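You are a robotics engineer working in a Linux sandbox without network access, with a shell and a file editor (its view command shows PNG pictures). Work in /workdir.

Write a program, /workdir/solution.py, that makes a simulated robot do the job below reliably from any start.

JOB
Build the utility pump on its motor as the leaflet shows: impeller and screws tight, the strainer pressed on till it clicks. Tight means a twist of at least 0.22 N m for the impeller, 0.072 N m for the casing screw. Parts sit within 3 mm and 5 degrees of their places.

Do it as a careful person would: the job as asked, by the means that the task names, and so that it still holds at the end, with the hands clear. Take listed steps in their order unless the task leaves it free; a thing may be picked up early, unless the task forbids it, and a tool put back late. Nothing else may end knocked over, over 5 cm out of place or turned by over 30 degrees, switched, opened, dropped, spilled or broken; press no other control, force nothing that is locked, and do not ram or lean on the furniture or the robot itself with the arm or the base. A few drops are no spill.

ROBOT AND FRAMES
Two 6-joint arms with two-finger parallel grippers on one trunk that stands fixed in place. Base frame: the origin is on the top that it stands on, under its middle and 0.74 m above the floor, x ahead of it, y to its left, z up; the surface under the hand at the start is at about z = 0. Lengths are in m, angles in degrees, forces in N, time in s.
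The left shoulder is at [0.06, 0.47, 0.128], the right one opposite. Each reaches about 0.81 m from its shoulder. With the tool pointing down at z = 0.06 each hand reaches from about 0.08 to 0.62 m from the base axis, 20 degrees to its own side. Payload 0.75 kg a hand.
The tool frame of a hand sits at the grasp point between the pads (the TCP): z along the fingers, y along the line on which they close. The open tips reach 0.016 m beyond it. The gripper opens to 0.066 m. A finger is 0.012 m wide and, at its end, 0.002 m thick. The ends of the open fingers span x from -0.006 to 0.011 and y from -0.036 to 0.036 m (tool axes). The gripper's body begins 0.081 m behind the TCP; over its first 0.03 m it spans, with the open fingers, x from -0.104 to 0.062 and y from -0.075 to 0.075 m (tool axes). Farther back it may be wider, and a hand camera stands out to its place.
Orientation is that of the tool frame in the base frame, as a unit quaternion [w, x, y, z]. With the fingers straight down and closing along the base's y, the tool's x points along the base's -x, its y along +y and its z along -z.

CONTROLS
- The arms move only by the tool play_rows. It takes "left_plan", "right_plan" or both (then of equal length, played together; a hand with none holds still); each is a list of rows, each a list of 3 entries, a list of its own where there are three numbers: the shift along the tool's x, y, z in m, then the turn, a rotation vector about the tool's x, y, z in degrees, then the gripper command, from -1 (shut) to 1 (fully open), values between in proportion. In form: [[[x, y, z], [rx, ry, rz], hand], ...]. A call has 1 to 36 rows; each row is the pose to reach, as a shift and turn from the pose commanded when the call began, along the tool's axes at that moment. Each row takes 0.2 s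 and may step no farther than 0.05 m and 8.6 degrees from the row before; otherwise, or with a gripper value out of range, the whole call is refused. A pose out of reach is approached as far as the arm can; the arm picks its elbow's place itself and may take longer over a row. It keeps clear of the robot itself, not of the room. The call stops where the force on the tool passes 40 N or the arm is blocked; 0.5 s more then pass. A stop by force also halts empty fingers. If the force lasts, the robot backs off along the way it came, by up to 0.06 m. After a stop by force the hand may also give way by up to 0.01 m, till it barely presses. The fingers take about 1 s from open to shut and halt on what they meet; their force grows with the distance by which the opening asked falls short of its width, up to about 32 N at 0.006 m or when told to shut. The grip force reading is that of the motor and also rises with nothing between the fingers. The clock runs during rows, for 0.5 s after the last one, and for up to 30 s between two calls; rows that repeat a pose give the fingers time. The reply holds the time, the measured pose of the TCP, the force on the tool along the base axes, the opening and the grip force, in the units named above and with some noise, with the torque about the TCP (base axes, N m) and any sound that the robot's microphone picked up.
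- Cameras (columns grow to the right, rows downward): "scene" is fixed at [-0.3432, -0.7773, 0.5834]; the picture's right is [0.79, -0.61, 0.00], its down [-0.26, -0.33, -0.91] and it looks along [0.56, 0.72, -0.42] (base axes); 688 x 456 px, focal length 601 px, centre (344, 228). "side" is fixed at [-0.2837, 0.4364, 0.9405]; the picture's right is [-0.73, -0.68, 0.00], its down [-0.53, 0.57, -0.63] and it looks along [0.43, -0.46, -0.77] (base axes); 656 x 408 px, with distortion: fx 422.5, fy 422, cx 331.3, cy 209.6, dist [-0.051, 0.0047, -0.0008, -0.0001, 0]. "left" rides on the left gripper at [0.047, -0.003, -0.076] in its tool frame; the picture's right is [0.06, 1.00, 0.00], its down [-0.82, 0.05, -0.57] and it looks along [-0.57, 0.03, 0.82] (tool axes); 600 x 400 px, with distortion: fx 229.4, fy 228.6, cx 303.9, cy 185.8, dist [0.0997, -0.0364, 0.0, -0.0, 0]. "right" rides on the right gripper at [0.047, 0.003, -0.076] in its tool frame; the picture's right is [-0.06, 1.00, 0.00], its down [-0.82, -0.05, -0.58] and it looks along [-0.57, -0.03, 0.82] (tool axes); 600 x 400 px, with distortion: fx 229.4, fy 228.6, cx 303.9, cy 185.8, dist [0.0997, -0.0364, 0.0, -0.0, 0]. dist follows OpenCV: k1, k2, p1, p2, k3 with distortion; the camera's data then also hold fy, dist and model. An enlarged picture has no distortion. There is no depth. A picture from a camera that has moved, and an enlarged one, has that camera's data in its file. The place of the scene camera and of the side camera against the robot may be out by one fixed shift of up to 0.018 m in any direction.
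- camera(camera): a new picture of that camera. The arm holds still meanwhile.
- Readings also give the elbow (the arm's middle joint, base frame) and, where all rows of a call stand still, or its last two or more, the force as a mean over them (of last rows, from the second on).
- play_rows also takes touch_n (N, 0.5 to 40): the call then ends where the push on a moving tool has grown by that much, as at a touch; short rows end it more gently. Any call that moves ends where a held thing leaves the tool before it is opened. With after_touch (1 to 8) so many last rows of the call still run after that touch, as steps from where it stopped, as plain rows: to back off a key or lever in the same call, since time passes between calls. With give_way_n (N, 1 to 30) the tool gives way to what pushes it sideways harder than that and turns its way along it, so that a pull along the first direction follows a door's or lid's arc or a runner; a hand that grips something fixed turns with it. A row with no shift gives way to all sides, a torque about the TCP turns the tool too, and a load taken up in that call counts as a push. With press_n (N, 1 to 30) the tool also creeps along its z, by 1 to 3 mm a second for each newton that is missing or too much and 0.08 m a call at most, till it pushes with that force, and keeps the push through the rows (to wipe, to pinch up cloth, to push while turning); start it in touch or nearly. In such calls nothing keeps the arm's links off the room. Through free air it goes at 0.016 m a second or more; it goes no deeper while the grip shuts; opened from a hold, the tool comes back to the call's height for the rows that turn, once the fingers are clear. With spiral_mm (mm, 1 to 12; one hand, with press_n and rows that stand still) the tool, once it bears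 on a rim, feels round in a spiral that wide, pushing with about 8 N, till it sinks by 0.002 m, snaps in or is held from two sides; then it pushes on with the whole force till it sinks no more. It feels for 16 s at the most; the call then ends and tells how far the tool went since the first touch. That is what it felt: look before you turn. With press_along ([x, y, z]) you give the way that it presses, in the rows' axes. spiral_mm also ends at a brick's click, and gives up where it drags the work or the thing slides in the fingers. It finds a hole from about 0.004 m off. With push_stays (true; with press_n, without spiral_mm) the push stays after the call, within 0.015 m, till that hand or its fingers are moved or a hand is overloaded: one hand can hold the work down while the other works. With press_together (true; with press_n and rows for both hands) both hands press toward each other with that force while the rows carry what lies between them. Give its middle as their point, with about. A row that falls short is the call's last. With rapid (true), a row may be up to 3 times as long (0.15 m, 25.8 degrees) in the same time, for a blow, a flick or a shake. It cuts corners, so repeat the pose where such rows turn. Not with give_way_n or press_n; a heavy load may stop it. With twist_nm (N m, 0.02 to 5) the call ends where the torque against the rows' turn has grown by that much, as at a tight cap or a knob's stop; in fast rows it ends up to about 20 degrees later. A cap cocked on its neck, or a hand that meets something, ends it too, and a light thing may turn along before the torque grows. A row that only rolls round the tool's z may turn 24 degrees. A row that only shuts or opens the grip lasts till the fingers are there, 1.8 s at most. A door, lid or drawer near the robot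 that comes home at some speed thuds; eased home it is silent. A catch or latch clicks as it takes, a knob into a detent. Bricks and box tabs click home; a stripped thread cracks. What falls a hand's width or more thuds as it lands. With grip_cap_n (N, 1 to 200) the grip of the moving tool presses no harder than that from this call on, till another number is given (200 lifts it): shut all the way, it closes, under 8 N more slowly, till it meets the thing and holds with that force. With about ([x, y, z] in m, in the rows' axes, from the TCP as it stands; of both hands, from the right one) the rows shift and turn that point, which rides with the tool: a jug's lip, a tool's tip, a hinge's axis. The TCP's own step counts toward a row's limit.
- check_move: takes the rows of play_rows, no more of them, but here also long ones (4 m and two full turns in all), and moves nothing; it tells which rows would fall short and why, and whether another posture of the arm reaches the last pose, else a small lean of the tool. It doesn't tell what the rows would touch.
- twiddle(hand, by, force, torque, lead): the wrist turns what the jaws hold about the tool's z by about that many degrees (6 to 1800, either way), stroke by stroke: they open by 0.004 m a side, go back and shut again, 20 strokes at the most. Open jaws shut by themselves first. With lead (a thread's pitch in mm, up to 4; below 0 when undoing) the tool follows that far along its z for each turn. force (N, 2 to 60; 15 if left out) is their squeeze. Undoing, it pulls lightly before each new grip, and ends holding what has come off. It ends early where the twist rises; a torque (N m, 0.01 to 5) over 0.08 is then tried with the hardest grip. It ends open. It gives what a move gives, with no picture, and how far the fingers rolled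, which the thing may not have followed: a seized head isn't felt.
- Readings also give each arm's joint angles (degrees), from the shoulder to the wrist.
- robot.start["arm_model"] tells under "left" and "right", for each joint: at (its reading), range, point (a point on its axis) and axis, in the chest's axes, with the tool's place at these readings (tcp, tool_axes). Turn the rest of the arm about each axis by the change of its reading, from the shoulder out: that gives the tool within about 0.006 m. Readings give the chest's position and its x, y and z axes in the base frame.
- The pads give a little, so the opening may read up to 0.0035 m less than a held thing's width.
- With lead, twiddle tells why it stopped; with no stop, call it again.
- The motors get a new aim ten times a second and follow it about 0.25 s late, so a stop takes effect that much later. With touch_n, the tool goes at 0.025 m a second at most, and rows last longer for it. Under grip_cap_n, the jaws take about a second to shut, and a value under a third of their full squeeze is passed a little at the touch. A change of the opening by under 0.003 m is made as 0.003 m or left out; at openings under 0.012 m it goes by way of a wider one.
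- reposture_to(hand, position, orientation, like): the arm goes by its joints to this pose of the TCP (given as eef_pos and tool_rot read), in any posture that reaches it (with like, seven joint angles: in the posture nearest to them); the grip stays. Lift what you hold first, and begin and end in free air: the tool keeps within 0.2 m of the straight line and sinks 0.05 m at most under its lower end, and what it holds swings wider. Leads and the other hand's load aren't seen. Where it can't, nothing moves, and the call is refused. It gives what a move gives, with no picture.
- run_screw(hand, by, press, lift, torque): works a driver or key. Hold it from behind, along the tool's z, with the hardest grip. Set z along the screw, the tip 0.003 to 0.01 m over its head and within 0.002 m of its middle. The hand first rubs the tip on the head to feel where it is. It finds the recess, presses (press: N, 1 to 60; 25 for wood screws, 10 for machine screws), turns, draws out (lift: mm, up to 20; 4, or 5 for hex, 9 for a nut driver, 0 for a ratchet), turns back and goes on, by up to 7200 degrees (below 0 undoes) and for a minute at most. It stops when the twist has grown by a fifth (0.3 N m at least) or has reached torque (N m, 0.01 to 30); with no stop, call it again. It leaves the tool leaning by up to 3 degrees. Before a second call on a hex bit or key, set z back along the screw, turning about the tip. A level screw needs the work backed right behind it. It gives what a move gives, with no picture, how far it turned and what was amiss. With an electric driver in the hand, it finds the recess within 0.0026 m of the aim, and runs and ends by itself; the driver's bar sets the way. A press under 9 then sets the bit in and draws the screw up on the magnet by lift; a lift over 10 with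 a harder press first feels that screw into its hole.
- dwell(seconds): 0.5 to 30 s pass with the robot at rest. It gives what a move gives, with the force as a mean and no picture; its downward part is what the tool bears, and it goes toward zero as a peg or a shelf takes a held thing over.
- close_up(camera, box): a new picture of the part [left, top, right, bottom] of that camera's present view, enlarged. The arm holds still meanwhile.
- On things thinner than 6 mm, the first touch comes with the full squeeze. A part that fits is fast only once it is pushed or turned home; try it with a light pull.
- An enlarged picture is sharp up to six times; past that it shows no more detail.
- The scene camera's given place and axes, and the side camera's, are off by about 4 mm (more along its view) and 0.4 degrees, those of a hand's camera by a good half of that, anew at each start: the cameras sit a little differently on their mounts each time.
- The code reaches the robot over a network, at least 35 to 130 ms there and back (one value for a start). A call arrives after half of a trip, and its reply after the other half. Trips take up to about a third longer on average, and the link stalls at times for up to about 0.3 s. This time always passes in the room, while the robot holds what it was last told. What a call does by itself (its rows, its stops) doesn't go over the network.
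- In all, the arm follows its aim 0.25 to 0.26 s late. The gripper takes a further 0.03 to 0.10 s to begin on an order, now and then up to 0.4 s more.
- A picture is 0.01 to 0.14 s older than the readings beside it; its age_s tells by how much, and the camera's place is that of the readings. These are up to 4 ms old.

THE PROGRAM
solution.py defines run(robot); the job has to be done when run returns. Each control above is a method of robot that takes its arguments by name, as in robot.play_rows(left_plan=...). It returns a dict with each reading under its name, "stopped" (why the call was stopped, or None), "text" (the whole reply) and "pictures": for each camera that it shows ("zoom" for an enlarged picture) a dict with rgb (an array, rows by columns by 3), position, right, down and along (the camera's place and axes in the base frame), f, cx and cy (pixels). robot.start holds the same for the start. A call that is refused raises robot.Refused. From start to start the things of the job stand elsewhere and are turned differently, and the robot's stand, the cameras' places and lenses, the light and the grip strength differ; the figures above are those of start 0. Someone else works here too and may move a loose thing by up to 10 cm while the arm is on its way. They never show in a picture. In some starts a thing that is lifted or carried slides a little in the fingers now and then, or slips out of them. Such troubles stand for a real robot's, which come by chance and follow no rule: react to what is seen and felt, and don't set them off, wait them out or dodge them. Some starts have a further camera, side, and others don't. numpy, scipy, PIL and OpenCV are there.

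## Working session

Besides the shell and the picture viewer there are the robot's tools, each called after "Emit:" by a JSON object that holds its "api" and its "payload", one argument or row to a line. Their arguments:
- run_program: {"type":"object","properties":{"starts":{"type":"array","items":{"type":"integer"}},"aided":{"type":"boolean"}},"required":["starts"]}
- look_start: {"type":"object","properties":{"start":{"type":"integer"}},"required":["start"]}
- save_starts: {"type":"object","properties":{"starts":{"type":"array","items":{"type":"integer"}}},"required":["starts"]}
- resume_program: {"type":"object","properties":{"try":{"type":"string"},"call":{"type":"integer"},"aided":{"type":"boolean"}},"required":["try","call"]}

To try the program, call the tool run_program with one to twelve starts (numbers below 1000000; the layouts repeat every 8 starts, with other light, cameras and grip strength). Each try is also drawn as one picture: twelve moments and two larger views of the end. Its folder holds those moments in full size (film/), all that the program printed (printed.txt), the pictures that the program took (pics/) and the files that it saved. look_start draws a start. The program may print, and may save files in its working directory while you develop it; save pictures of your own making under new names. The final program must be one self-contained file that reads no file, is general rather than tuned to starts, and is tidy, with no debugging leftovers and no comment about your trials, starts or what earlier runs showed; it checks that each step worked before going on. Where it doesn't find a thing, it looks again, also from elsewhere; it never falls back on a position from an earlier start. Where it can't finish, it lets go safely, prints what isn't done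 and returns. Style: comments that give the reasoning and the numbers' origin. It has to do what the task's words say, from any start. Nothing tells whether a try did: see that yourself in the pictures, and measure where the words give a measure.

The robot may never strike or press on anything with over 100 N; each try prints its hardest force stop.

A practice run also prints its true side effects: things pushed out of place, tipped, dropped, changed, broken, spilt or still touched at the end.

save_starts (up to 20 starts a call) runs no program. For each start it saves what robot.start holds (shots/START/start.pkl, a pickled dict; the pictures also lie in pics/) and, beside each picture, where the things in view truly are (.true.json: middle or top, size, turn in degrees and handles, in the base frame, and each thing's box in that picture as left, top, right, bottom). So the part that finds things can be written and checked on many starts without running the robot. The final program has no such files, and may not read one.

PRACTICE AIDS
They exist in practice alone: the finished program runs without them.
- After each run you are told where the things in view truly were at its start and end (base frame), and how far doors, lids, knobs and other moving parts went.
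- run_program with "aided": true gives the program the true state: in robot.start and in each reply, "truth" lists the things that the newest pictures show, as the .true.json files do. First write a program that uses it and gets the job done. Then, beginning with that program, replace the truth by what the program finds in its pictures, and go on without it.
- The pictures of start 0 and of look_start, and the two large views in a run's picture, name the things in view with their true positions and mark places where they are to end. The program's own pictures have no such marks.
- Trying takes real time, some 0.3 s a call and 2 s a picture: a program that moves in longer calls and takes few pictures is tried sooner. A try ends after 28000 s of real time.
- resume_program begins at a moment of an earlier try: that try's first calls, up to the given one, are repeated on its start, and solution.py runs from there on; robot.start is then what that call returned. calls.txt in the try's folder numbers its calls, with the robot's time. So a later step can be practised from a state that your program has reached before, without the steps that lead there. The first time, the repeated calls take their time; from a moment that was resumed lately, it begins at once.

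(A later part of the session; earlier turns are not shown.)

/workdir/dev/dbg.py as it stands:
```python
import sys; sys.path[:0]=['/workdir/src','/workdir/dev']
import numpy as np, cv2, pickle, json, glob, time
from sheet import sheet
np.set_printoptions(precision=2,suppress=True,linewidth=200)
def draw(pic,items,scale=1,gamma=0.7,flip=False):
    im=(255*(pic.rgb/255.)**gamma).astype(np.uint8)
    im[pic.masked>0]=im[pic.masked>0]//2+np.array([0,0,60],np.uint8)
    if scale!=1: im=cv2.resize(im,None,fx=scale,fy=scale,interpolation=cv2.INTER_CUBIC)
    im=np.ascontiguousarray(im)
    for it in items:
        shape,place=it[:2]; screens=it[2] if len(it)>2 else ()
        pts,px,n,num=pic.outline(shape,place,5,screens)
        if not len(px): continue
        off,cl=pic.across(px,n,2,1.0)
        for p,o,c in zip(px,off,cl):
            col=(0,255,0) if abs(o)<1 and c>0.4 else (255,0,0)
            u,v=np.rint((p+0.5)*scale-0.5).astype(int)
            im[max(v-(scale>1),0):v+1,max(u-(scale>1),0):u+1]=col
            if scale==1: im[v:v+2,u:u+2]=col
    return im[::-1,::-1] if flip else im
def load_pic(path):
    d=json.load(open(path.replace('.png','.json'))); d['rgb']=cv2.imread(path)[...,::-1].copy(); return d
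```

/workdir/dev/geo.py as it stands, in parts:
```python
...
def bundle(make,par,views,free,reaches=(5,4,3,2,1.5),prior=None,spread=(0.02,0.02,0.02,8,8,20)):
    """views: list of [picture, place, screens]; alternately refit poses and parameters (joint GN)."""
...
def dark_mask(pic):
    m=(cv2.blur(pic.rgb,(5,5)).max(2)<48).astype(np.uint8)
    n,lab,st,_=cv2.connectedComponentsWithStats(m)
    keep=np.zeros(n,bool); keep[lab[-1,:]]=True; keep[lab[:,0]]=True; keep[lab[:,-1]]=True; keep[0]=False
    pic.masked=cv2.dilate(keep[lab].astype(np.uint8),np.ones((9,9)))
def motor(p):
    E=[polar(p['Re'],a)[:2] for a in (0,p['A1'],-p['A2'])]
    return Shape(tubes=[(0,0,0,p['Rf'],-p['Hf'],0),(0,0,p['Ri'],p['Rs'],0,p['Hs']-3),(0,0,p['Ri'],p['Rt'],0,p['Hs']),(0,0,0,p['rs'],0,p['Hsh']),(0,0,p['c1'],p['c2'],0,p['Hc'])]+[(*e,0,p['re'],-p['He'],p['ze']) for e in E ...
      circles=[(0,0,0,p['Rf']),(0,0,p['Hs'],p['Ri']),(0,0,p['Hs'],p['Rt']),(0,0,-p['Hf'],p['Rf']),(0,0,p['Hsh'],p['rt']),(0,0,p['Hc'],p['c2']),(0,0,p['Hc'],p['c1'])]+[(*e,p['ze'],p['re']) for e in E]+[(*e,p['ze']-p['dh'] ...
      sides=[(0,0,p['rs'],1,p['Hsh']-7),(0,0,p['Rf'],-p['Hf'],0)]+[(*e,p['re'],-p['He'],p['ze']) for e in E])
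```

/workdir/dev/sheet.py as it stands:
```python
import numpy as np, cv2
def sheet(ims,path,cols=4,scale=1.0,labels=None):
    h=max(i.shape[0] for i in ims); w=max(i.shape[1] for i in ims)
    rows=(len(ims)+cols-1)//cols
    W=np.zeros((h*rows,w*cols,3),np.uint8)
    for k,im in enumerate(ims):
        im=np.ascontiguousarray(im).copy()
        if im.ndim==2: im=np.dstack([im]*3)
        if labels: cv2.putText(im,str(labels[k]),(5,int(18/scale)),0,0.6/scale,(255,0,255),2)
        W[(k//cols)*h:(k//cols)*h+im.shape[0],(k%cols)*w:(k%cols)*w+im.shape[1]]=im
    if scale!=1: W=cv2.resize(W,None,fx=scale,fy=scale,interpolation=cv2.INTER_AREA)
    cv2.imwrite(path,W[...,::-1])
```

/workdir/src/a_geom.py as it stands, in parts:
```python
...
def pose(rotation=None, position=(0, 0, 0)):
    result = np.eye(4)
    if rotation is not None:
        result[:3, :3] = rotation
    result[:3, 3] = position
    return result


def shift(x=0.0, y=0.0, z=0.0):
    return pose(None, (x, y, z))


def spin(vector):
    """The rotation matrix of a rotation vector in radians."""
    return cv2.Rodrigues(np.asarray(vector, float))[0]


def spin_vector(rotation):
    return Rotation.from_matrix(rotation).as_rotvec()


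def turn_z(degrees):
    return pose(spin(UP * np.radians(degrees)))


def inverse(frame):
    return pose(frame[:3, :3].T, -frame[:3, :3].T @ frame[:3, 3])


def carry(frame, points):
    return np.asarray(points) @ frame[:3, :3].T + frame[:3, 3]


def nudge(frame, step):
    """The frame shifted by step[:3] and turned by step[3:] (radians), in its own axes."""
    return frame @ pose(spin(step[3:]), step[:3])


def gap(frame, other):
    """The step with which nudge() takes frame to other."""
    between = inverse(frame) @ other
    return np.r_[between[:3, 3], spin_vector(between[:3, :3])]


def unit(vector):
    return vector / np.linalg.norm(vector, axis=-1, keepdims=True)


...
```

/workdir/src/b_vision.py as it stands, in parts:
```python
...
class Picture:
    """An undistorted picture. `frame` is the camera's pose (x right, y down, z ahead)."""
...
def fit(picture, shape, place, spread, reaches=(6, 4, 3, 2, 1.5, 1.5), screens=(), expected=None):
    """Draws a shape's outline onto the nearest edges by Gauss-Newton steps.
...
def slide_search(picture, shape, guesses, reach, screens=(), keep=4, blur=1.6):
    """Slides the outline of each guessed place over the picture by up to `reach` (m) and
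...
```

View /workdir/v/a.png

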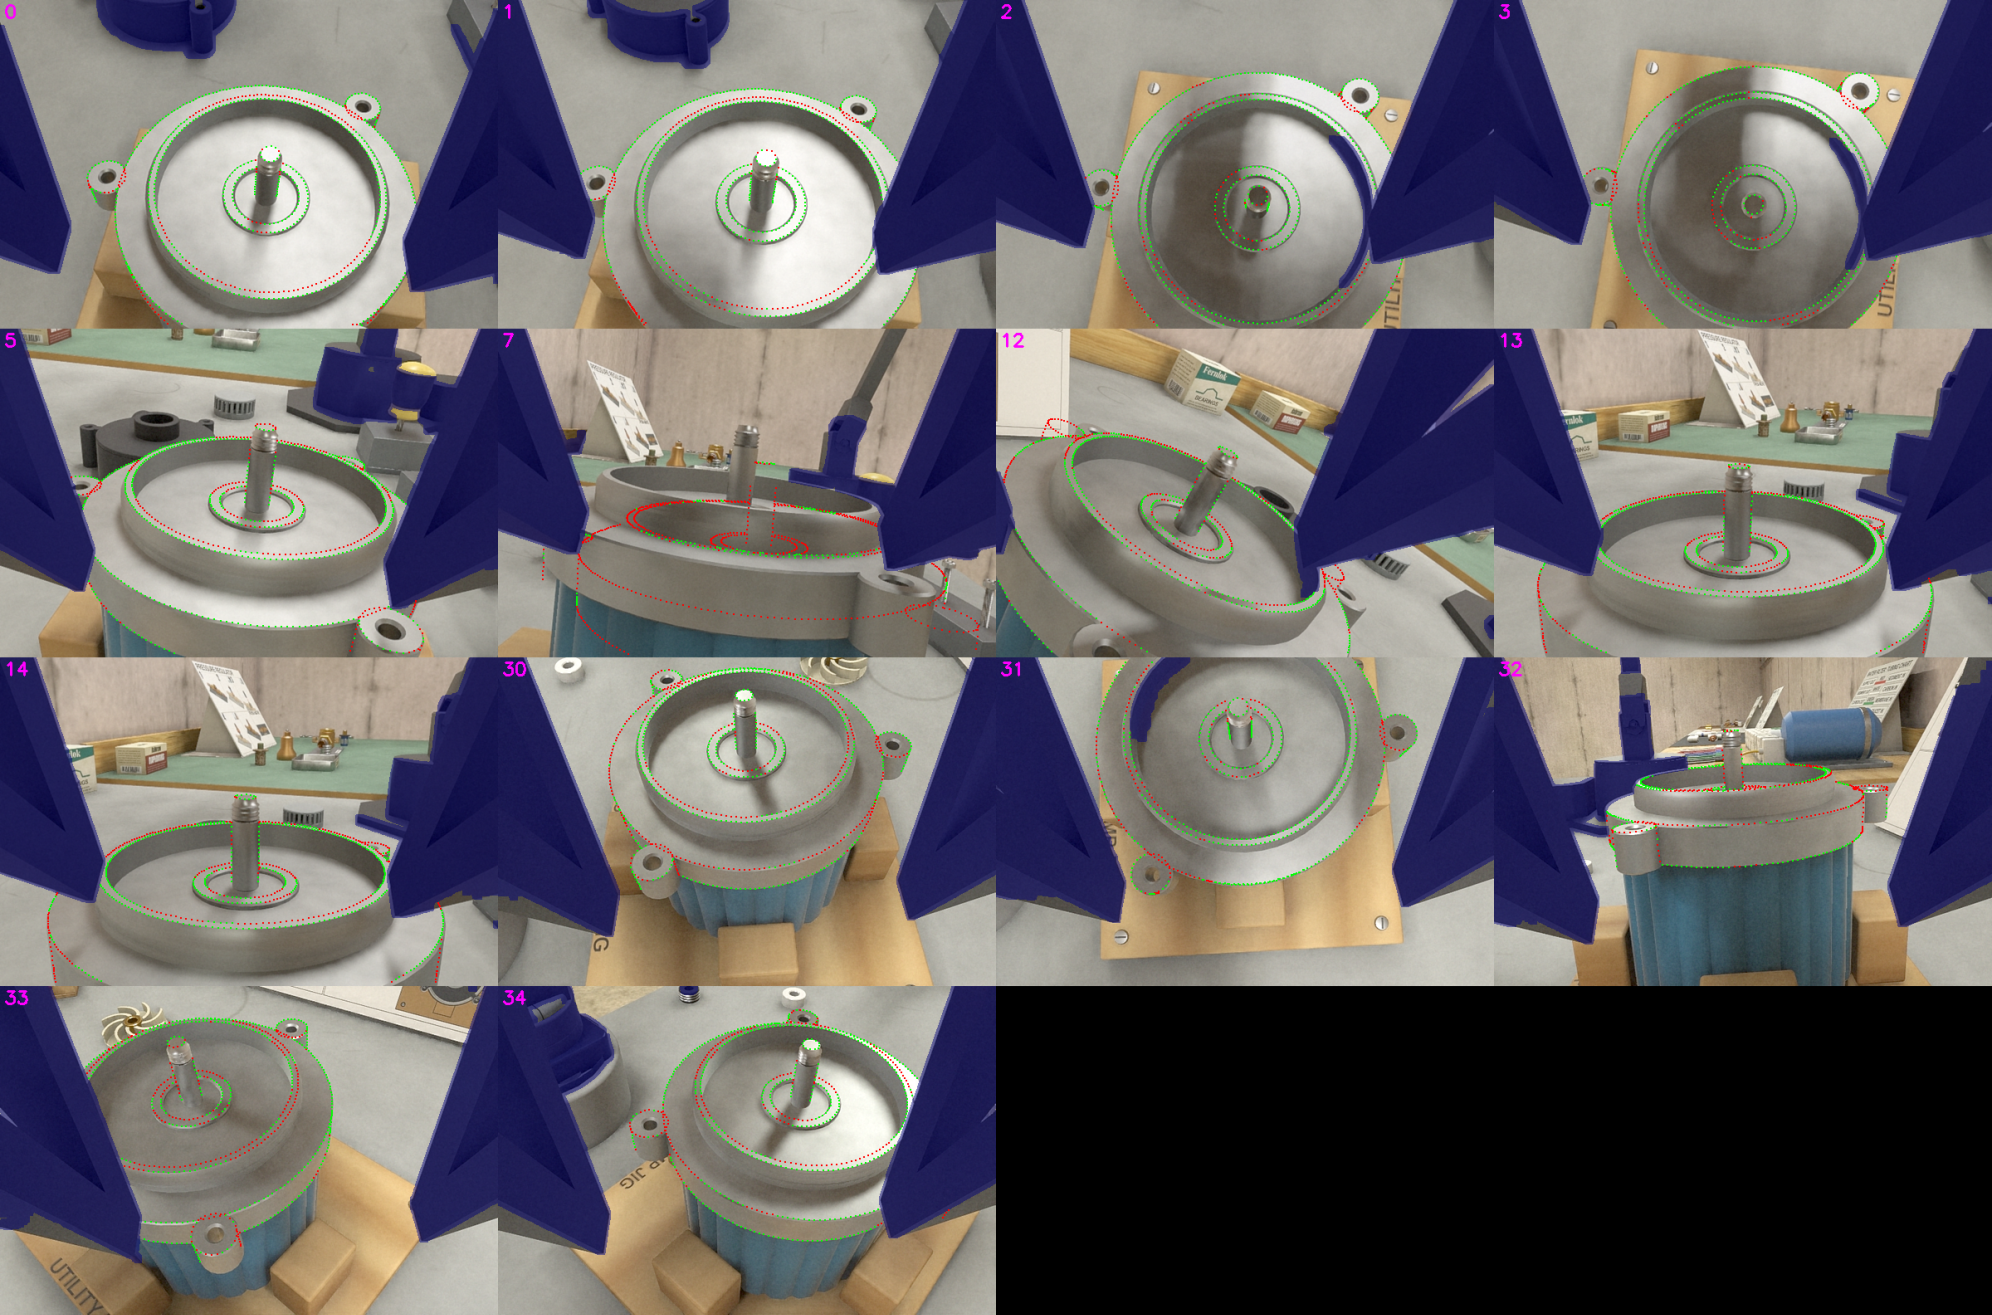

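```bash
cd /workdir
cat > dev/x1.py <<'EOF'
import sys; sys.path[:0]=['/workdir/src','/workdir/dev']
import time,pickle
from b_vision import *
np.set_printoptions(precision=2,suppress=True,linewidth=200)
LIVE=[0,1,3,4,5,6]
class Chain:
    def __init__(s,start,name):
        m=start['arm_model'][name]
        s.at=np.radians(m['at'])[LIVE]; s.lim=np.radians(m['range'])[LIVE]
        chest=pose(np.array(start['chest axes']).T,start['chest position'])
        s.pts=carry(chest,np.array(m['point'])[LIVE]); s.ax=unit(np.array(m['axis'])[LIVE]@chest[:3,:3].T)
        s.tool=chest@pose(Rotation.from_matrix(np.array(m['tool_axes']).T).as_matrix(),m['tcp'])
    def walk(s,q):
        T=np.eye(4); P=[];A=[];F=[]
        for p,a,d in zip(s.pts,s.ax,q-s.at):
            P.append(carry(T,p)); A.append(T[:3,:3]@a)
            R=spin(a*d); T=T@pose(R,p-R@p); F.append(T)
        return T@s.tool,np.array(P),np.array(A),F
    def fk(s,q): return s.walk(q)[0]
    def jac(s,q):
        T,P,A,_=s.walk(q)
        return T,np.vstack([T[:3,:3].T@np.cross(A,T[:3,3]-P).T,T[:3,:3].T@A.T])
    def ik(s,goal,q):
        for _ in range(40):
            T,J=s.jac(q); e=gap(T,goal)
            if np.abs(e).max()<1e-6: break
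            d=np.linalg.solve(J.T@J+1e-6*np.eye(6),J.T@e); q=q+d*min(1,0.4/np.abs(d).max())
        return q
def quat_pose(p,q): return pose(Rotation.from_quat([*q[1:],q[0]]).as_matrix(),p)
def down(p,heading,lean=0,side=0):
    return pose(turn_z(heading)[:3,:3]@np.diag([-1.,1,-1])@spin([0,-np.radians(lean),0])@spin([np.radians(side),0,0]),p)
class Arm:
    def __init__(s,robot,name):
        s.r=robot; s.n=name; s.chain=Chain(robot.start,name); s.g=1.0; s.take(robot.start); s.aim=s.read.copy()
    def take(s,r):
        s.last=r; s.read=quat_pose(r[s.n+'_eef_pos'],r[s.n+'_tool_rot']); s.qr=np.radians(r[s.n+'_joint angles'])[LIVE]
        s.q=s.chain.ik(s.read,s.qr); s.F=np.array(r[s.n+'_ft_force']); s.w=r[s.n+'_grip_width']
    def play(s,poses,g=None,**kw):
        g=s.g if g is None else g; s.g=g
        for k in range(0,len(poses),36):
            rows=[]
            for T in poses[k:k+36]:
                d=gap(s.aim,T); rows.append([d[:3].tolist(),np.degrees(d[3:]).tolist(),g])
            r=s.r.play_rows(**{s.n+'_plan':rows},**kw); s.take(r); s.aim=T
            e=gap(s.read,s.aim)
            if r['stopped'] or np.linalg.norm(e[:3])>0.02 or np.linalg.norm(e[3:])>0.06:
                print('RESYNC',e[:3]*1000,np.degrees(e[3:]),r['stopped'],[l for l in r['text'].split('\n') if not l.startswith(('left_','right_','chest','t:'))]); s.aim=s.read.copy(); break
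        return r
    def line(s,T,step=0.04,ang=8,start=None):
        a=s.aim if start is None else start
        d=gap(a,T); n=int(max(1,np.ceil(np.linalg.norm(d[:3])/step),np.ceil(np.degrees(np.linalg.norm(d[3:]))/ang)))
        return [nudge(a,d*(i+1)/n) for i in range(n)]
    def ok(s,T):
        q=s.q
        for P in s.line(T): q=s.chain.ik(P,q)
        return np.all(q>s.chain.lim[:,0]+0.03) and np.all(q<s.chain.lim[:,1]-0.03) and np.abs(gap(s.chain.fk(q),T)).max()<1e-4
    def go(s,T,g=None,hold=0,step=0.04,**kw):
        if not s.ok(T): print('unreachable',T[:3,3]); return None
        return s.play(s.line(T,step)+[T]*hold,g,**kw)
    def zoom(s,box): return s.r.close_up(camera=s.n,box=[int(b) for b in box])['pictures']['zoom']
EOF
cat > solution.py <<'EOF'
import sys; sys.path[:0]=['/workdir/src','/workdir/dev']
from x1 import *
def run(robot):
    D=[]
    L=Arm(robot,'left')
    def snap(a,tag):
        D.append(dict(tag=tag,hand=a.n,q=a.q.copy(),qr=a.qr.copy(),qc=a.chain.ik(a.aim,a.q),read=a.read,F=a.F,tq=a.last[a.n+'_torque'],zoom=a.zoom([120,0,480,240])))
    M=np.array([0.172,0.03,0.19])
    L.go(down([0.2,0.2,0.28],-90)); L.go(down(M+[0,0,0.03],-90))
    for l in (0,-8,-16,-8,0,4,8,12,16,20,25,30,35,25,16,8,0):
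        T=down(M,-90,l); T[:3,3]=[0.172,0.03,0.1]-T[:3,2]*0.085
        if L.go(T,hold=1): snap(L,f'lean{l}')
    for l in (-8,-16,-8,0,8,16,8,0):
        T=down(M,-90,0,l); T[:3,3]=[0.172,0.03,0.1]-T[:3,2]*0.085
        if L.go(T,hold=1): snap(L,f'side{l}')
    for h in (-60,-30,0,30,60,90,45,0,-45,-90,-120,-150,-180,-210,-150,-90):
        if L.go(down(M,h),hold=1): snap(L,f'head{h}')
    q0=L.chain.ik(L.aim,L.q)
    for j in range(6):
        for d in (0.5,1,1.5,2.0,1.5,1,0.5,0,-0.5,-1,-1.5,-2,-1,0):
            q=q0.copy(); q[j]+=np.radians(d)
            L.play([L.chain.fk(q)]*2); snap(L,f'j{j}:{d}')
    pickle.dump((robot.start['arm_model'],L.chain,D),open('D.pkl','wb'))
EOF
```

```text
(no output)
```

Emit:
{"api": "run_program", "payload": {
  "starts": [7],
  "aided": true
}}

```text
start 7: the program ran to its end; ended at 164 s after 252 calls; force stops 0; side effects: none; picture: runs/006_start7/film.png
truly, at the start (base frame, m): seal seat middle [0.036, 0.229, 0.005], turned -107.0 degrees; shaft seal middle [-0.038, 0.166, 0.006], turned -94.0 degrees; casing gasket middle [0.231, 0.377, 0.016], turned -128.0 degrees; volute casing middle [0.281, -0.207, 0.025], turned -89.0 degrees; impeller middle [0.257, 0.225, 0.006], turned -76.0 degrees; casing screw middle [0.017, -0.115, 0.029], turned -76.0 degrees; casing screw middle [0.027, -0.154, 0.029], turned -76.0 degrees; casing screw middle [0.037, -0.193, 0.029], turned -76.0 degrees; inlet strainer middle [0.228, -0.396, 0.012], turned -61.0 degrees; leaflet middle [0.476, 0.14, 0.133], turned -79.0 degrees; gasket rest middle [0.231, 0.377, 0.007], turned -128.0 degrees; stubby screwdriver middle [0.05, -0.284, 0.054], turned 83.0 degrees; driver holder middle [0.052, -0.287,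 0.018], turned -87.0 degrees
truly, at the end (base frame, m): seal seat middle [0.036, 0.229, 0.005], turned -107.0 degrees; shaft seal middle [-0.038, 0.166, 0.006], turned -94.0 degrees; casing gasket middle [0.231, 0.377, 0.016], turned -128.0 degrees; volute casing middle [0.281, -0.207, 0.025], turned -89.0 degrees; impeller middle [0.257, 0.225, 0.006], turned -76.0 degrees; casing screw middle [0.017, -0.115, 0.029], turned -76.0 degrees; casing screw middle [0.027, -0.154, 0.029], turned -76.0 degrees; casing screw middle [0.037, -0.193, 0.029], turned -76.0 degrees; inlet strainer middle [0.228, -0.396, 0.012], turned -61.0 degrees; screw holder middle [0.027, -0.154, 0.012], turned -76.0 degrees; leaflet middle [0.476, 0.14, 0.133], turned -79.0 degrees; stubby screwdriver middle [0.05, -0.284, 0.054], turned 83.0 degrees; driver holder middle [0.052, -0.287, 0.018], turned -87.0 degrees; gasket rest middle [0.231, 0.377, 0.007], turned -128.0 degrees
```

```bash
cd /workdir/dev; cat > t3.py <<'EOF'
from geo import *
from x1 import *
P,_=pickle.load(open('mot_places.pkl','rb')); sh=motor(P)
am,chain,D=pickle.load(open('/workdir/runs/006_start7/D.pkl','rb'))
W=pose(spin(np.radians([-1.8,-0.7,-4.7])),(0.169,0.021,0.099))
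def find(pic,sh,W):
    g=inverse(pic.frame)@W
    f=fit(pic,sh,g,(0.005,0.005,0.005,3,3,3),(8,6,4,3,2,1.5,1.5))
    if f.score>0.55: return f
    gs=[]
    for yaw in (-4,0,4):
      for s in (0.92,0.95,0.975,1,1.025,1.05,1.08):
        h=g@turn_z(yaw); h[:3,3]*=s; gs.append(h)
    best=f
    for c in slide_search(pic,sh,gs,0.03,blur=2.5,keep=6):
        f=fit(pic,sh,c,(0.01,0.01,0.01,5,5,8),(12,10,8,6,4,3,2,1.5,1.5))
        if f.score>best.score: best=f
    return best
for d in D:
    pic=Picture(d['zoom']); dark_mask(pic)
    f=find(pic,sh,W); w=pic.frame@f.place
    if f.score>0.4: W=w
    d['cam']=pic.frame; d['place']=f.place; d['score']=f.score; del d['zoom']
    if not d['tag'].startswith('j'): print('%-9s'%d['tag'],'%.2f'%f.score,w[:3,3]*1000,np.degrees(spin_vector(w[:3,:3])),np.degrees(d['q']).round(0))
pickle.dump((am,chain,D),open('cal6.pkl','wb'))
EOF
time python3 t3.py
```

```text
lean0     0.63 [171.72  20.32  98.57] [-1.91 -0.63 -4.89] [ 76.  19.  72.  -1.  89. -14.]
lean-8    0.65 [171.4   20.    96.82] [-1.83  0.04 -4.78] [ 77.  28.  60.  -2. 101. -14.]
lean-16   0.61 [171.69  19.95  95.43] [-1.48  0.81 -4.63] [ 78.  39.  41.  -4. 116. -14.]
lean-8    0.64 [171.63  20.21  96.5 ] [-1.85  0.   -4.66] [ 77.  30.  58.  -3. 102. -13.]
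lean0     0.64 [171.68  20.29  98.24] [-1.88 -0.65 -4.73] [ 76.  20.  71.  -1.  89. -14.]
lean4     0.61 [171.72  20.63  99.22] [-1.76 -0.96 -4.77] [ 76.  16.  78.   0.  83. -14.]
lean8     0.61 [171.71  20.71  99.73] [-1.89 -1.35 -4.7 ] [ 75.  12.  84.   1.  77. -15.]
lean12    0.62 [172.25  21.14 100.61] [-1.9  -1.73 -4.71] [ 74.   9.  89.   3.  72. -17.]
lean16    0.63 [172.29  21.37 101.26] [-1.83 -2.1  -4.59] [ 73.   5.  95.   4.  66. -18.]
lean20    0.61 [172.98  21.74 101.73] [-1.86 -2.5  -4.41] [ 73.   2. 100.   6.  60. -20.]
lean25    0.59 [173.43  22.68 102.51] [-1.73 -3.05 -4.15] [ 71.  -1. 106.   9.  53. -23.]
lean30    0.58 [174.45  23.66 103.53] [-1.73 -3.63 -3.78] [ 70.  -5. 111.  13.  47. -27.]
lean35    0.56 [175.45  24.58 103.78] [-1.42 -4.05 -3.29] [ 68.  -8. 117.  19.  40. -33.]
lean25    0.60 [173.36  22.79 102.63] [-1.68 -3.08 -4.13] [ 71.  -2. 107.   9.  53. -23.]
lean16    0.62 [172.25  21.42 101.36] [-1.91 -2.13 -4.52] [ 73.   4.  95.   5.  66. -19.]
lean8     0.62 [171.66  20.95  99.88] [-1.79 -1.45 -4.75] [ 75.  11.  85.   1.  77. -16.]
lean0     0.61 [171.4   20.28  98.34] [-1.88 -0.69 -4.72] [ 76.  19.  73.  -0.  89. -14.]
side-8    0.61 [170.4   20.36  98.15] [-1.15 -0.44 -4.95] [81. 19. 75. -8. 87. -9.]
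side-16   0.57 [168.98  20.56  98.32] [ 0.04 -0.17 -5.03] [ 86.  18.  78. -17.  85.  -3.]
side-8    0.59 [170.43  20.1   98.46] [-1.03 -0.38 -4.97] [81. 18. 76. -9. 86. -8.]
side0     0.62 [171.1  19.9  98.3] [-1.87 -0.64 -4.81] [ 76.  19.  73.  -1.  89. -13.]
side8     0.65 [172.48  20.48  98.46] [-2.16 -0.93 -4.54] [ 71.  22.  70.   7.  92. -19.]
side16    0.65 [173.24  20.51  97.69] [-2.98 -0.95 -4.18] [ 67.  24.  66.  14.  96. -22.]
side8     0.63 [172.81  21.    98.42] [-2.27 -0.91 -4.42] [ 71.  23.  69.   7.  92. -19.]
side0     0.64 [171.82  20.68  98.21] [-1.93 -0.67 -4.67] [ 76.  20.  72.  -0.  89. -14.]
head-60   0.70 [171.82  20.6   98.24] [-1.74 -0.83 -5.58] [76. 20. 72. -1. 90. 15.]
head-30   0.63 [172.42  20.49  98.27] [-1.67 -0.9  -4.63] [76. 20. 71. -1. 90. 45.]
head0     0.65 [172.85  21.05  98.39] [-1.64 -1.07 -4.62] [76. 20. 71. -1. 90. 75.]
head30    0.65 [173.02  21.48  98.24] [-1.54 -1.36 -4.88] [ 76.  20.  71.  -0.  90. 105.]
head60    0.64 [172.79  22.12  98.28] [-1.15 -1.07 -5.16] [ 76.  20.  71.  -0.  90. 135.]
head90    0.65 [172.03  22.52  98.24] [-1.18 -1.11 -5.29] [ 76.  20.  71.  -1.  90. 165.]
head45    0.64 [172.63  21.82  98.39] [-1.25 -1.05 -4.82] [ 76.  20.  71.  -1.  90. 121.]
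head0     0.65 [172.96  21.14  98.52] [-1.53 -1.11 -4.61] [76. 20. 71. -1. 90. 76.]
head-45   0.66 [172.44  20.45  98.22] [-1.72 -0.88 -4.55] [76. 20. 71. -1. 90. 31.]
head-90   0.63 [171.64  20.08  98.26] [-1.86 -0.65 -4.66] [ 76.  20.  71.  -1.  90. -14.]
head-120  0.64 [171.11  20.76  98.17] [-1.66 -0.56 -4.98] [ 76.  20.  71.  -1.  90. -44.]
head-150  0.62 [170.92  21.04  97.99] [-1.48 -0.51 -5.07] [ 76.  20.  71.  -1.  90. -74.]
head-180  0.61 [171.    21.67  98.52] [-1.13 -0.75 -4.81] [  76.   20.   71.   -1.   90. -104.]
head-210  0.63 [171.1   21.98  98.31] [-1.06 -0.82 -4.94] [  76.   20.   71.   -1.   90. -134.]
head-150  0.62 [170.83  21.14  97.99] [-1.46 -0.5  -4.99] [ 76.  20.  71.  -1.  90. -74.]
head-90   0.63 [171.59  20.27  98.15] [-1.84 -0.63 -4.71] [ 76.  20.  71.  -1.  90. -15.]
real	0m6.223s
user	0m5.875s
sys	0m0.549s
```

```bash
cd /workdir/dev; cat > t4.py <<'EOF'
from geo import *
from x1 import *
am,chain,D=pickle.load(open('cal6.pkl','rb'))
# nominal mount from readings
Ms=[inverse(d['read'])@d['cam'] for d in D]
M0=pose(Rotation.from_matrix([m[:3,:3] for m in Ms]).mean().as_matrix(),np.mean([m[:3,3] for m in Ms],0))
print(M0[:3,3]*1000); np.set_printoptions(precision=4); print(M0[:3,:3].T);np.set_printoptions(precision=2)
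G=np.array([gap(M0,m) for m in Ms]); print('mount scatter',G[:,:3].std(0)*1000,np.degrees(G[:,3:].std(0)))
for d in D: d['q']=chain.ik(d['cam']@inverse(M0),d['q'])
print('ik - read joints',np.degrees(np.mean([d['q']-d['qr'] for d in D],0)),np.degrees(np.std([d['q']-d['qr'] for d in D],0)))
def res(x,DD):
    Mo=shift(*x[12:15])@turn_z(x[15]); out=[]
    for d in DD:
        cam=nudge(chain.fk(d['q']+x[:6]),x[6:12])@M0
        g=gap(Mo,cam@d['place']); out.append(np.r_[g[:3]*1000,np.degrees(g[3:])*2])
    return np.array(out)
x0=np.r_[np.zeros(12),0.175,0.03,0.1,0]
sig=np.r_[np.radians([1,2,2,4,4,4]),[0.003]*3,np.radians([0.3]*3)]
DD=[d for d in D if d['tag'][0]!='j']
r=least_squares(lambda x:np.r_[res(x,DD).ravel()*3,x[:12]/sig],x0,loss='soft_l1'); x=r.x
print('off',np.degrees(x[:6]),'mount',x[6:9]*1000,np.degrees(x[9:12]),'motor',x[12:15]*1000,x[15])
print('rms',res(x,DD).std(0)*[1,1,1,.5,.5,.5])
for d,e in list(zip(DD,res(x,DD)))[::2]: print('%-9s'%d['tag'],e*[1,1,1,.5,.5,.5])
print('per joint: cmd, read-cmd0, true-read')
JJ=[d for d in D if d['tag'][0]=='j']
q0=JJ[7]['qc']
for j in range(6):
    S=JJ[14*j:14*j+14]; Mo=shift(*x[12:15])@turn_z(x[15])
    qt=[chain.ik(Mo@inverse(d['place'])@inverse(M0)@inverse(nudge(np.eye(4),x[6:12])),d['q'])-x[:6] for d in S]
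    print(j,'cmd-read ',np.degrees([d['qc'][j]-d['q'][j] for d in S]))
    print(j,'true-read',np.degrees([t[j]-d['q'][j] for t,d in zip(qt,S)]))
EOF
time python3 t4.py
```

```text
[ 47.76  -2.16 -75.86]
[[ 0.06    0.9982 -0.0008]
 [-0.8168  0.0487 -0.5748]
 [-0.5738  0.0351  0.8183]]
mount scatter [0.33 0.35 0.28] [0.06 0.06 0.05]
ik - read joints [-0.02 -0.02  0.07 -0.01 -0.03 -0.03] [0.06 0.06 0.09 0.04 0.05 0.06]
off [ 0.   -0.6  -0.28  0.54  2.55  5.17] mount [0.48 0.1  1.33] [-0.14  0.3  -0.02] motor [167.7   31.11 103.19] 0.40263846754500665
rms [0.33 0.19 0.27 0.13 0.1  0.21]
lean0     [-0.22  0.14  0.18 -0.12  0.08 -0.09]
lean-16   [ 0.31 -0.01  0.14  0.35  0.04 -0.04]
lean0     [-0.13 -0.11  0.04 -0.08 -0.04  0.08]
lean8     [-0.13 -0.03 -0.07 -0.11  0.01  0.05]
lean16    [ 0.22 -0.16 -0.01 -0.09  0.03 -0.03]
lean25    [ 0.65  0.06 -0.24 -0.05 -0.02 -0.01]
lean35    [ 1.15 -0.04  0.04  0.1  -0.02  0.09]
lean16    [ 0.23 -0.2  -0.06 -0.17  0.07  0.  ]
lean0     [-0.14 -0.12 -0.14 -0.07 -0.01  0.08]
side-16   [-0.18  0.83 -0.46  0.41  0.11  0.39]
side0     [-0.34 -0.21 -0.18 -0.08  0.01  0.  ]
side16    [ 0.02 -0.32  0.65  0.01 -0.06 -0.32]
side0     [ 0.02  0.04 -0.01 -0.12 -0.05  0.13]
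head-30   [-0.15 -0.22  0.06  0.1   0.02  0.18]
head30    [ 0.02 -0.15  0.05 -0.07 -0.28 -0.08]
head90    [-0.05  0.19  0.05  0.01 -0.27 -0.48]
head0     [-0.07  0.03  0.31  0.08 -0.04  0.21]
head-90   [-0.14 -0.2  -0.01 -0.05 -0.02  0.13]
head-150  [-0.11 -0.01 -0.28  0.06 -0.08 -0.27]
head-210  [-0.2  -0.05  0.06  0.17 -0.26 -0.14]
head-90   [-0.13 -0.04 -0.14 -0.04 -0.01  0.09]
per joint: cmd, read-cmd0, true-read
0 cmd-read  [ 0.2   0.26  0.12  0.09 -0.43 -0.37 -0.45 -0.43 -0.32 -0.47 -0.39 -0.37  0.08  0.03]
0 true-read [-0.   -0.04 -0.05  0.07 -0.03  0.   -0.06 -0.02  0.   -0.02 -0.03 -0.1   0.01 -0.02]
1 cmd-read  [-0.39  0.13 -0.05 -0.35 -0.87 -1.3  -1.19 -1.29 -1.39 -1.48 -1.72 -1.85 -0.76 -0.2 ]
1 true-read [0.05 0.11 0.14 0.08 0.04 0.09 0.19 0.08 0.08 0.07 0.08 0.06 0.08 0.06]
2 cmd-read  [0.69 1.02 0.65 1.02 0.54 0.31 0.32 0.19 0.29 0.58 0.2  0.22 0.58 0.85]
2 true-read [-0.16 -0.15 -0.05  0.21  0.22 -0.18 -0.16 -0.04 -0.11 -0.08 -0.18 -0.22 -0.14 -0.21]
3 cmd-read  [0.81 0.64 0.83 0.69 0.48 0.52 0.57 0.62 0.12 0.51 0.55 0.56 0.9  0.77]
3 true-read [ 0.02 -0.04 -0.02 -0.01 -0.03 -0.04 -0.04 -0.02 -0.01 -0.01 -0.02 -0.03 -0.04 -0.01]
4 cmd-read  [-0.24  0.17 -0.2   0.26 -0.32 -0.46 -0.87 -0.8  -0.73 -0.79 -0.76 -0.67 -0.14 -0.51]
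4 true-read [ 0.07  0.02 -0.02  0.09  0.1   0.17 -0.05  0.19  0.15  0.14  0.2   0.29  0.23  0.14]
5 cmd-read  [-0.08  0.16 -0.11  0.11 -0.4  -0.76 -0.54 -0.48 -0.32 -0.82 -0.62 -0.39  0.16  0.18]
5 true-read [-0.13 -0.16 -0.08 -0.03 -0.1  -0.1  -0.13 -0.12 -0.14 -0.13 -0.1  -0.12 -0.07 -0.11]
real	0m4.871s
user	0m5.008s
sys	0m0.043s
```

```bash
cd /workdir
cat > solution.py <<'EOF'
import sys; sys.path[:0]=['/workdir/src','/workdir/dev']
from x1 import *
def run(robot):
    L=Arm(robot,'left'); rng=np.random.default_rng(0)
    M=np.array([0.172,0.03,0.19])
    L.go(down([0.2,0.2,0.28],-90)); L.go(down(M,-90),hold=2)
    q0=L.chain.ik(L.aim,L.q)
    out=[]
    seq=np.r_[np.arange(0.1,1.45,0.1),np.arange(1.3,-0.65,-0.1)]
    for d in seq:
        L.play([L.chain.fk(q0+np.radians(d)*np.array([1,1,-1,1,1,1]))]); out.append(np.degrees(L.q-q0))
    out=np.array(out)
    np.set_printoptions(linewidth=400)
    print('cmd',seq)
    for j in range(6): print(j,out[:,j])
    B=np.radians([0.3,0.6,0.35,0.2,0.4,0.35])
    for name,amps in [('none',[]),('fast12',[(-1)**k*a for k,a in enumerate(np.linspace(3,0.3,12))]),('slow6',[(-1)**k*a for k,a in enumerate(np.linspace(2,0.4,6)) for _ in (0,1)]),('slow10',[(-1)**k*a for k,a in enumerate(np.linspace(2,0.4,10)) for _ in (0,1)]),('fast20',[(-1)**k*a for k,a in enumerate(np.linspace(4,0.5,20))]),('fast8',[(-1)**k*a for k,a in enumerate(np.linspace(3,1,8))])]:
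        E=[];F=[];X=[]
        for i in range(8):
            T=nudge(down(M,-90),np.r_[rng.normal(0,0.003,3),rng.normal(0,0.005,3)]); q=L.chain.ik(T,L.q)
            L.play([T]+[L.chain.fk(q+a*B) for a in amps]+[T]); E.append(np.degrees(L.q-q)); F.append(L.F); X.append((L.read[:3,3]-T[:3,3])*1000)
        print(name,'joint mean',np.mean(E,0),'sd',np.std(E,0),'tcp mean',np.mean(X,0),'sd',np.std(X,0),'F',np.mean(F,0),np.std(F,0))
EOF
```

```text
(no output)
```

Emit:
{"api": "run_program", "payload": {
  "starts": [7],
  "aided": true
}}

```text
start 7: the program crashed; ended at 138 s after 69 calls; force stops 0; side effects: none; picture: runs/007_start7/film.png
truly, at the start (base frame, m): seal seat middle [0.036, 0.229, 0.005], turned -107.0 degrees; shaft seal middle [-0.038, 0.166, 0.006], turned -94.0 degrees; casing gasket middle [0.231, 0.377, 0.016], turned -128.0 degrees; volute casing middle [0.281, -0.207, 0.025], turned -89.0 degrees; impeller middle [0.257, 0.225, 0.006], turned -76.0 degrees; casing screw middle [0.017, -0.115, 0.029], turned -76.0 degrees; casing screw middle [0.027, -0.154, 0.029], turned -76.0 degrees; casing screw middle [0.037, -0.193, 0.029], turned -76.0 degrees; inlet strainer middle [0.228, -0.396, 0.012], turned -61.0 degrees; leaflet middle [0.476, 0.14, 0.133], turned -79.0 degrees; gasket rest middle [0.231, 0.377, 0.007], turned -128.0 degrees; stubby screwdriver middle [0.05, -0.284, 0.054], turned 83.0 degrees; driver holder middle [0.052, -0.287, 0.018], turned -87.0 degrees
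truly, at the end (base frame, m): seal seat middle [0.036, 0.229, 0.005], turned -107.0 degrees; shaft seal middle [-0.038, 0.166, 0.006], turned -94.0 degrees; casing gasket middle [0.231, 0.377, 0.016], turned -128.0 degrees; volute casing middle [0.281, -0.207, 0.025], turned -89.0 degrees; impeller middle [0.257, 0.225, 0.006], turned -76.0 degrees; casing screw middle [0.017, -0.115, 0.029], turned -76.0 degrees; casing screw middle [0.027, -0.154, 0.029], turned -76.0 degrees; casing screw middle [0.037, -0.193, 0.029], turned -76.0 degrees; inlet strainer middle [0.228, -0.396, 0.012], turned -61.0 degrees; screw holder middle [0.027, -0.154, 0.012], turned -76.0 degrees; leaflet middle [0.476, 0.14, 0.133], turned -79.0 degrees; stubby screwdriver middle [0.05, -0.284, 0.054], turned 83.0 degrees; driver holder middle [0.052, -0.287, 0.018], turned -87.0 degrees; gasket rest middle [0.231, 0.377, 0.007], turned -128.0 degrees
1.5  1.53 1.55 1.55 1.57 1.57 1.58 1.58 1.57 1.57 1.55 1.53 1.45 1.31 1.35 1.25 1.23 0.91 0.74 0.74 0.64]
2 [ 0.55  0.54  0.25  0.16  0.21 -0.29 -0.37 -0.36 -0.64 -0.88 -0.89 -0.92 -1.04 -1.   -1.05 -1.1  -1.1  -1.18 -1.18 -1.21 -1.12 -1.1  -0.88 -0.86 -0.83 -0.7  -0.5  -0.55 -0.38 -0.36 -0.02  0.21  0.19  0.19]
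3 [-0.73 -0.73 -0.39 -0.39 -0.39 -0.15 -0.15 -0.14  0.1   0.26  0.26  0.33  0.45  0.46  0.46  0.46  0.46  0.37  0.37  0.37  0.09  0.08 -0.07 -0.08 -0.08 -0.09 -0.62 -0.62 -0.62 -0.63 -0.77 -0.93 -0.85 -0.95]
4 [-0.01 -0.    0.31  0.35  0.34  0.91  0.95  0.94  1.27  1.36  1.36  1.36  1.59  1.52  1.53  1.56  1.56  1.27  1.27  1.29  0.97  0.97  0.7   0.71  0.7   0.65  0.37  0.39  0.32  0.3  -0.16 -0.26  0.11 -0.4 ]
5 [ 0.07  0.49  0.43  0.48  0.55  0.65  0.71  0.97  0.98  1.08  1.25  1.39  1.39  1.58  1.61  1.61  1.61  1.54  1.54  1.53  1.43  1.28  1.25  1.15  0.87  0.7   0.72  0.64  0.61  0.29  0.25  0.08 -0.22 -0.19]
none joint mean [ 0.07  0.91 -0.41 -0.75  0.3   0.21] sd [0.22 0.51 0.41 0.17 0.17 0.27] tcp mean [ 2.31 -0.81 -5.07] sd [1.75 2.04 2.38] F [ 1.31 -4.78  0.94] [ 2.54 10.98  3.57]
fast12 joint mean [ 0.14  0.7   0.06 -0.71  0.11  0.15] sd [0.12 0.19 0.24 0.07 0.13 0.19] tcp mean [ 1.33  0.27 -5.86] sd [0.81 1.17 1.38] F [ 0.61 -0.63 -1.08] [1.58 6.06 2.14]
slow6 joint mean [ 0.09  0.73  0.12 -0.69  0.02  0.16] sd [0.15 0.16 0.23 0.07 0.13 0.19] tcp mean [ 1.68  0.2  -6.45] sd [1.07 0.84 1.16] F [ 0.41 -0.71 -1.41] [1.44 4.25 1.89]
slow10 joint mean [ 0.16  0.64 -0.07 -0.7   0.09  0.19] sd [0.12 0.25 0.35 0.05 0.17 0.11] tcp mean [ 1.3  -0.28 -4.74] sd [1.09 1.18 1.46] F [ 0.71 -1.89 -0.22] [2.13 7.55 3.29]
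Traceback (most recent call last):
  File "solution.py", line 21, in run
    L.play([T]+[L.chain.fk(q+a*B) for a in amps]+[T]); E.append(np.degrees(L.q-q)); F.append(L.F); X.append((L.read[:3,3]-T[:3,3])*1000)
    ~~~~~~^^^^^^^^^^^^^^^^^^^^^^^^^^^^^^^^^^^^^^^^^^^
  File "/workdir/dev/x1.py", line 44, in play
    r=s.r.play_rows(**{s.n+'_plan':rows},**kw); s.take(r); s.aim=T
Refused: row 3 steps farther than a row can; nothing moved
```

```bash
cd /workdir; head -4 runs/007_start7/printed.txt | cut -c1-300
```

```text
cmd [ 0.1  0.2  0.3  0.4  0.5  0.6  0.7  0.8  0.9  1.   1.1  1.2  1.3  1.4  1.3  1.2  1.1  1.   0.9  0.8  0.7  0.6  0.5  0.4  0.3  0.2  0.1 -0.  -0.1 -0.2 -0.3 -0.4 -0.5 -0.6]
0 [ 0.22  0.31  0.26  0.31  0.38  0.49  0.55  0.8   0.82  0.91  1.08  1.23  1.23  1.42  1.45  1.45  1.45  1.38  1.38  1.37  1.27  1.19  1.09  0.98  0.71  0.53  0.55  0.47  0.44  0.12  0.07  0.06 -0.23 -0.2 ]
1 [0.03 0.04 0.34 0.39 0.36 0.67 0.71 0.72 1.06 1.24 1.26 1.38 1.46 1.5  1.53 1.55 1.55 1.57 1.57 1.58 1.58 1.57 1.57 1.55 1.53 1.45 1.31 1.35 1.25 1.23 0.91 0.74 0.74 0.64]
2 [ 0.55  0.54  0.25  0.16  0.21 -0.29 -0.37 -0.36 -0.64 -0.88 -0.89 -0.92 -1.04 -1.   -1.05 -1.1  -1.1  -1.18 -1.18 -1.21 -1.12 -1.1  -0.88 -0.86 -0.83 -0.7  -0.5  -0.55 -0.38 -0.36 -0.02  0.21  0.19  0.19]
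```

```bash
cd /workdir; cat > solution.py <<'EOF'
import sys; sys.path[:0]=['/workdir/src','/workdir/dev']
from x1 import *
def run(robot):
    L=Arm(robot,'left'); rng=np.random.default_rng(0)
    np.set_printoptions(linewidth=400,precision=1)
    M=np.array([0.172,0.03,0.19])
    L.go(down([0.2,0.2,0.28],-90)); L.go(down(M,-90),hold=2)
    for ax in (0,2,1):
        d=np.eye(3)[ax]*0.001
        L.go(down(M-d*10,-90)); L.go(down(M,-90),hold=1)
        out=[]
        for i in range(20):
            L.go(down(M+d*0.25*(i+1),-90)); out.append(np.r_[(L.read[:3,3]-M)*1000,np.degrees(L.qr)])
        out=np.array(out); print('axis',ax)
        for k in (0,1,2,3,4,5,7): print(k,out[:,k])
    np.set_printoptions(precision=2)
    B=np.radians([0.3,0.6,0.35,0.2,0.4,0.35])*np.array([1,1,-1,1,1,1])
    T=down(M,-90); q=L.chain.ik(T,L.q)
    for name,amps in [('slow6',[(-1)**k*a for k,a in enumerate(np.linspace(2,0.4,6)) for _ in (0,1)]),('fast16',[(-1)**k*a for k,a in enumerate(np.linspace(3,0.5,16))]),('fast8',[(-1)**k*a for k,a in enumerate(np.linspace(3,1.5,8))])]:
        for rnd in (0,1):
            X=[]
            for i in range(6):
                T=nudge(down(M,-90),np.r_[rng.normal(0,0.002,3)*rnd,0,0,0]); q=L.chain.ik(T,L.q)
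                L.play([T]+[L.chain.fk(q+a*B) for a in amps]+[T]); X.append((L.read[:3,3]-T[:3,3])*1000)
            print(name,rnd,'tcp mean',np.mean(X,0),'sd',np.std(X,0))
EOF
```

```text
(no output)
```

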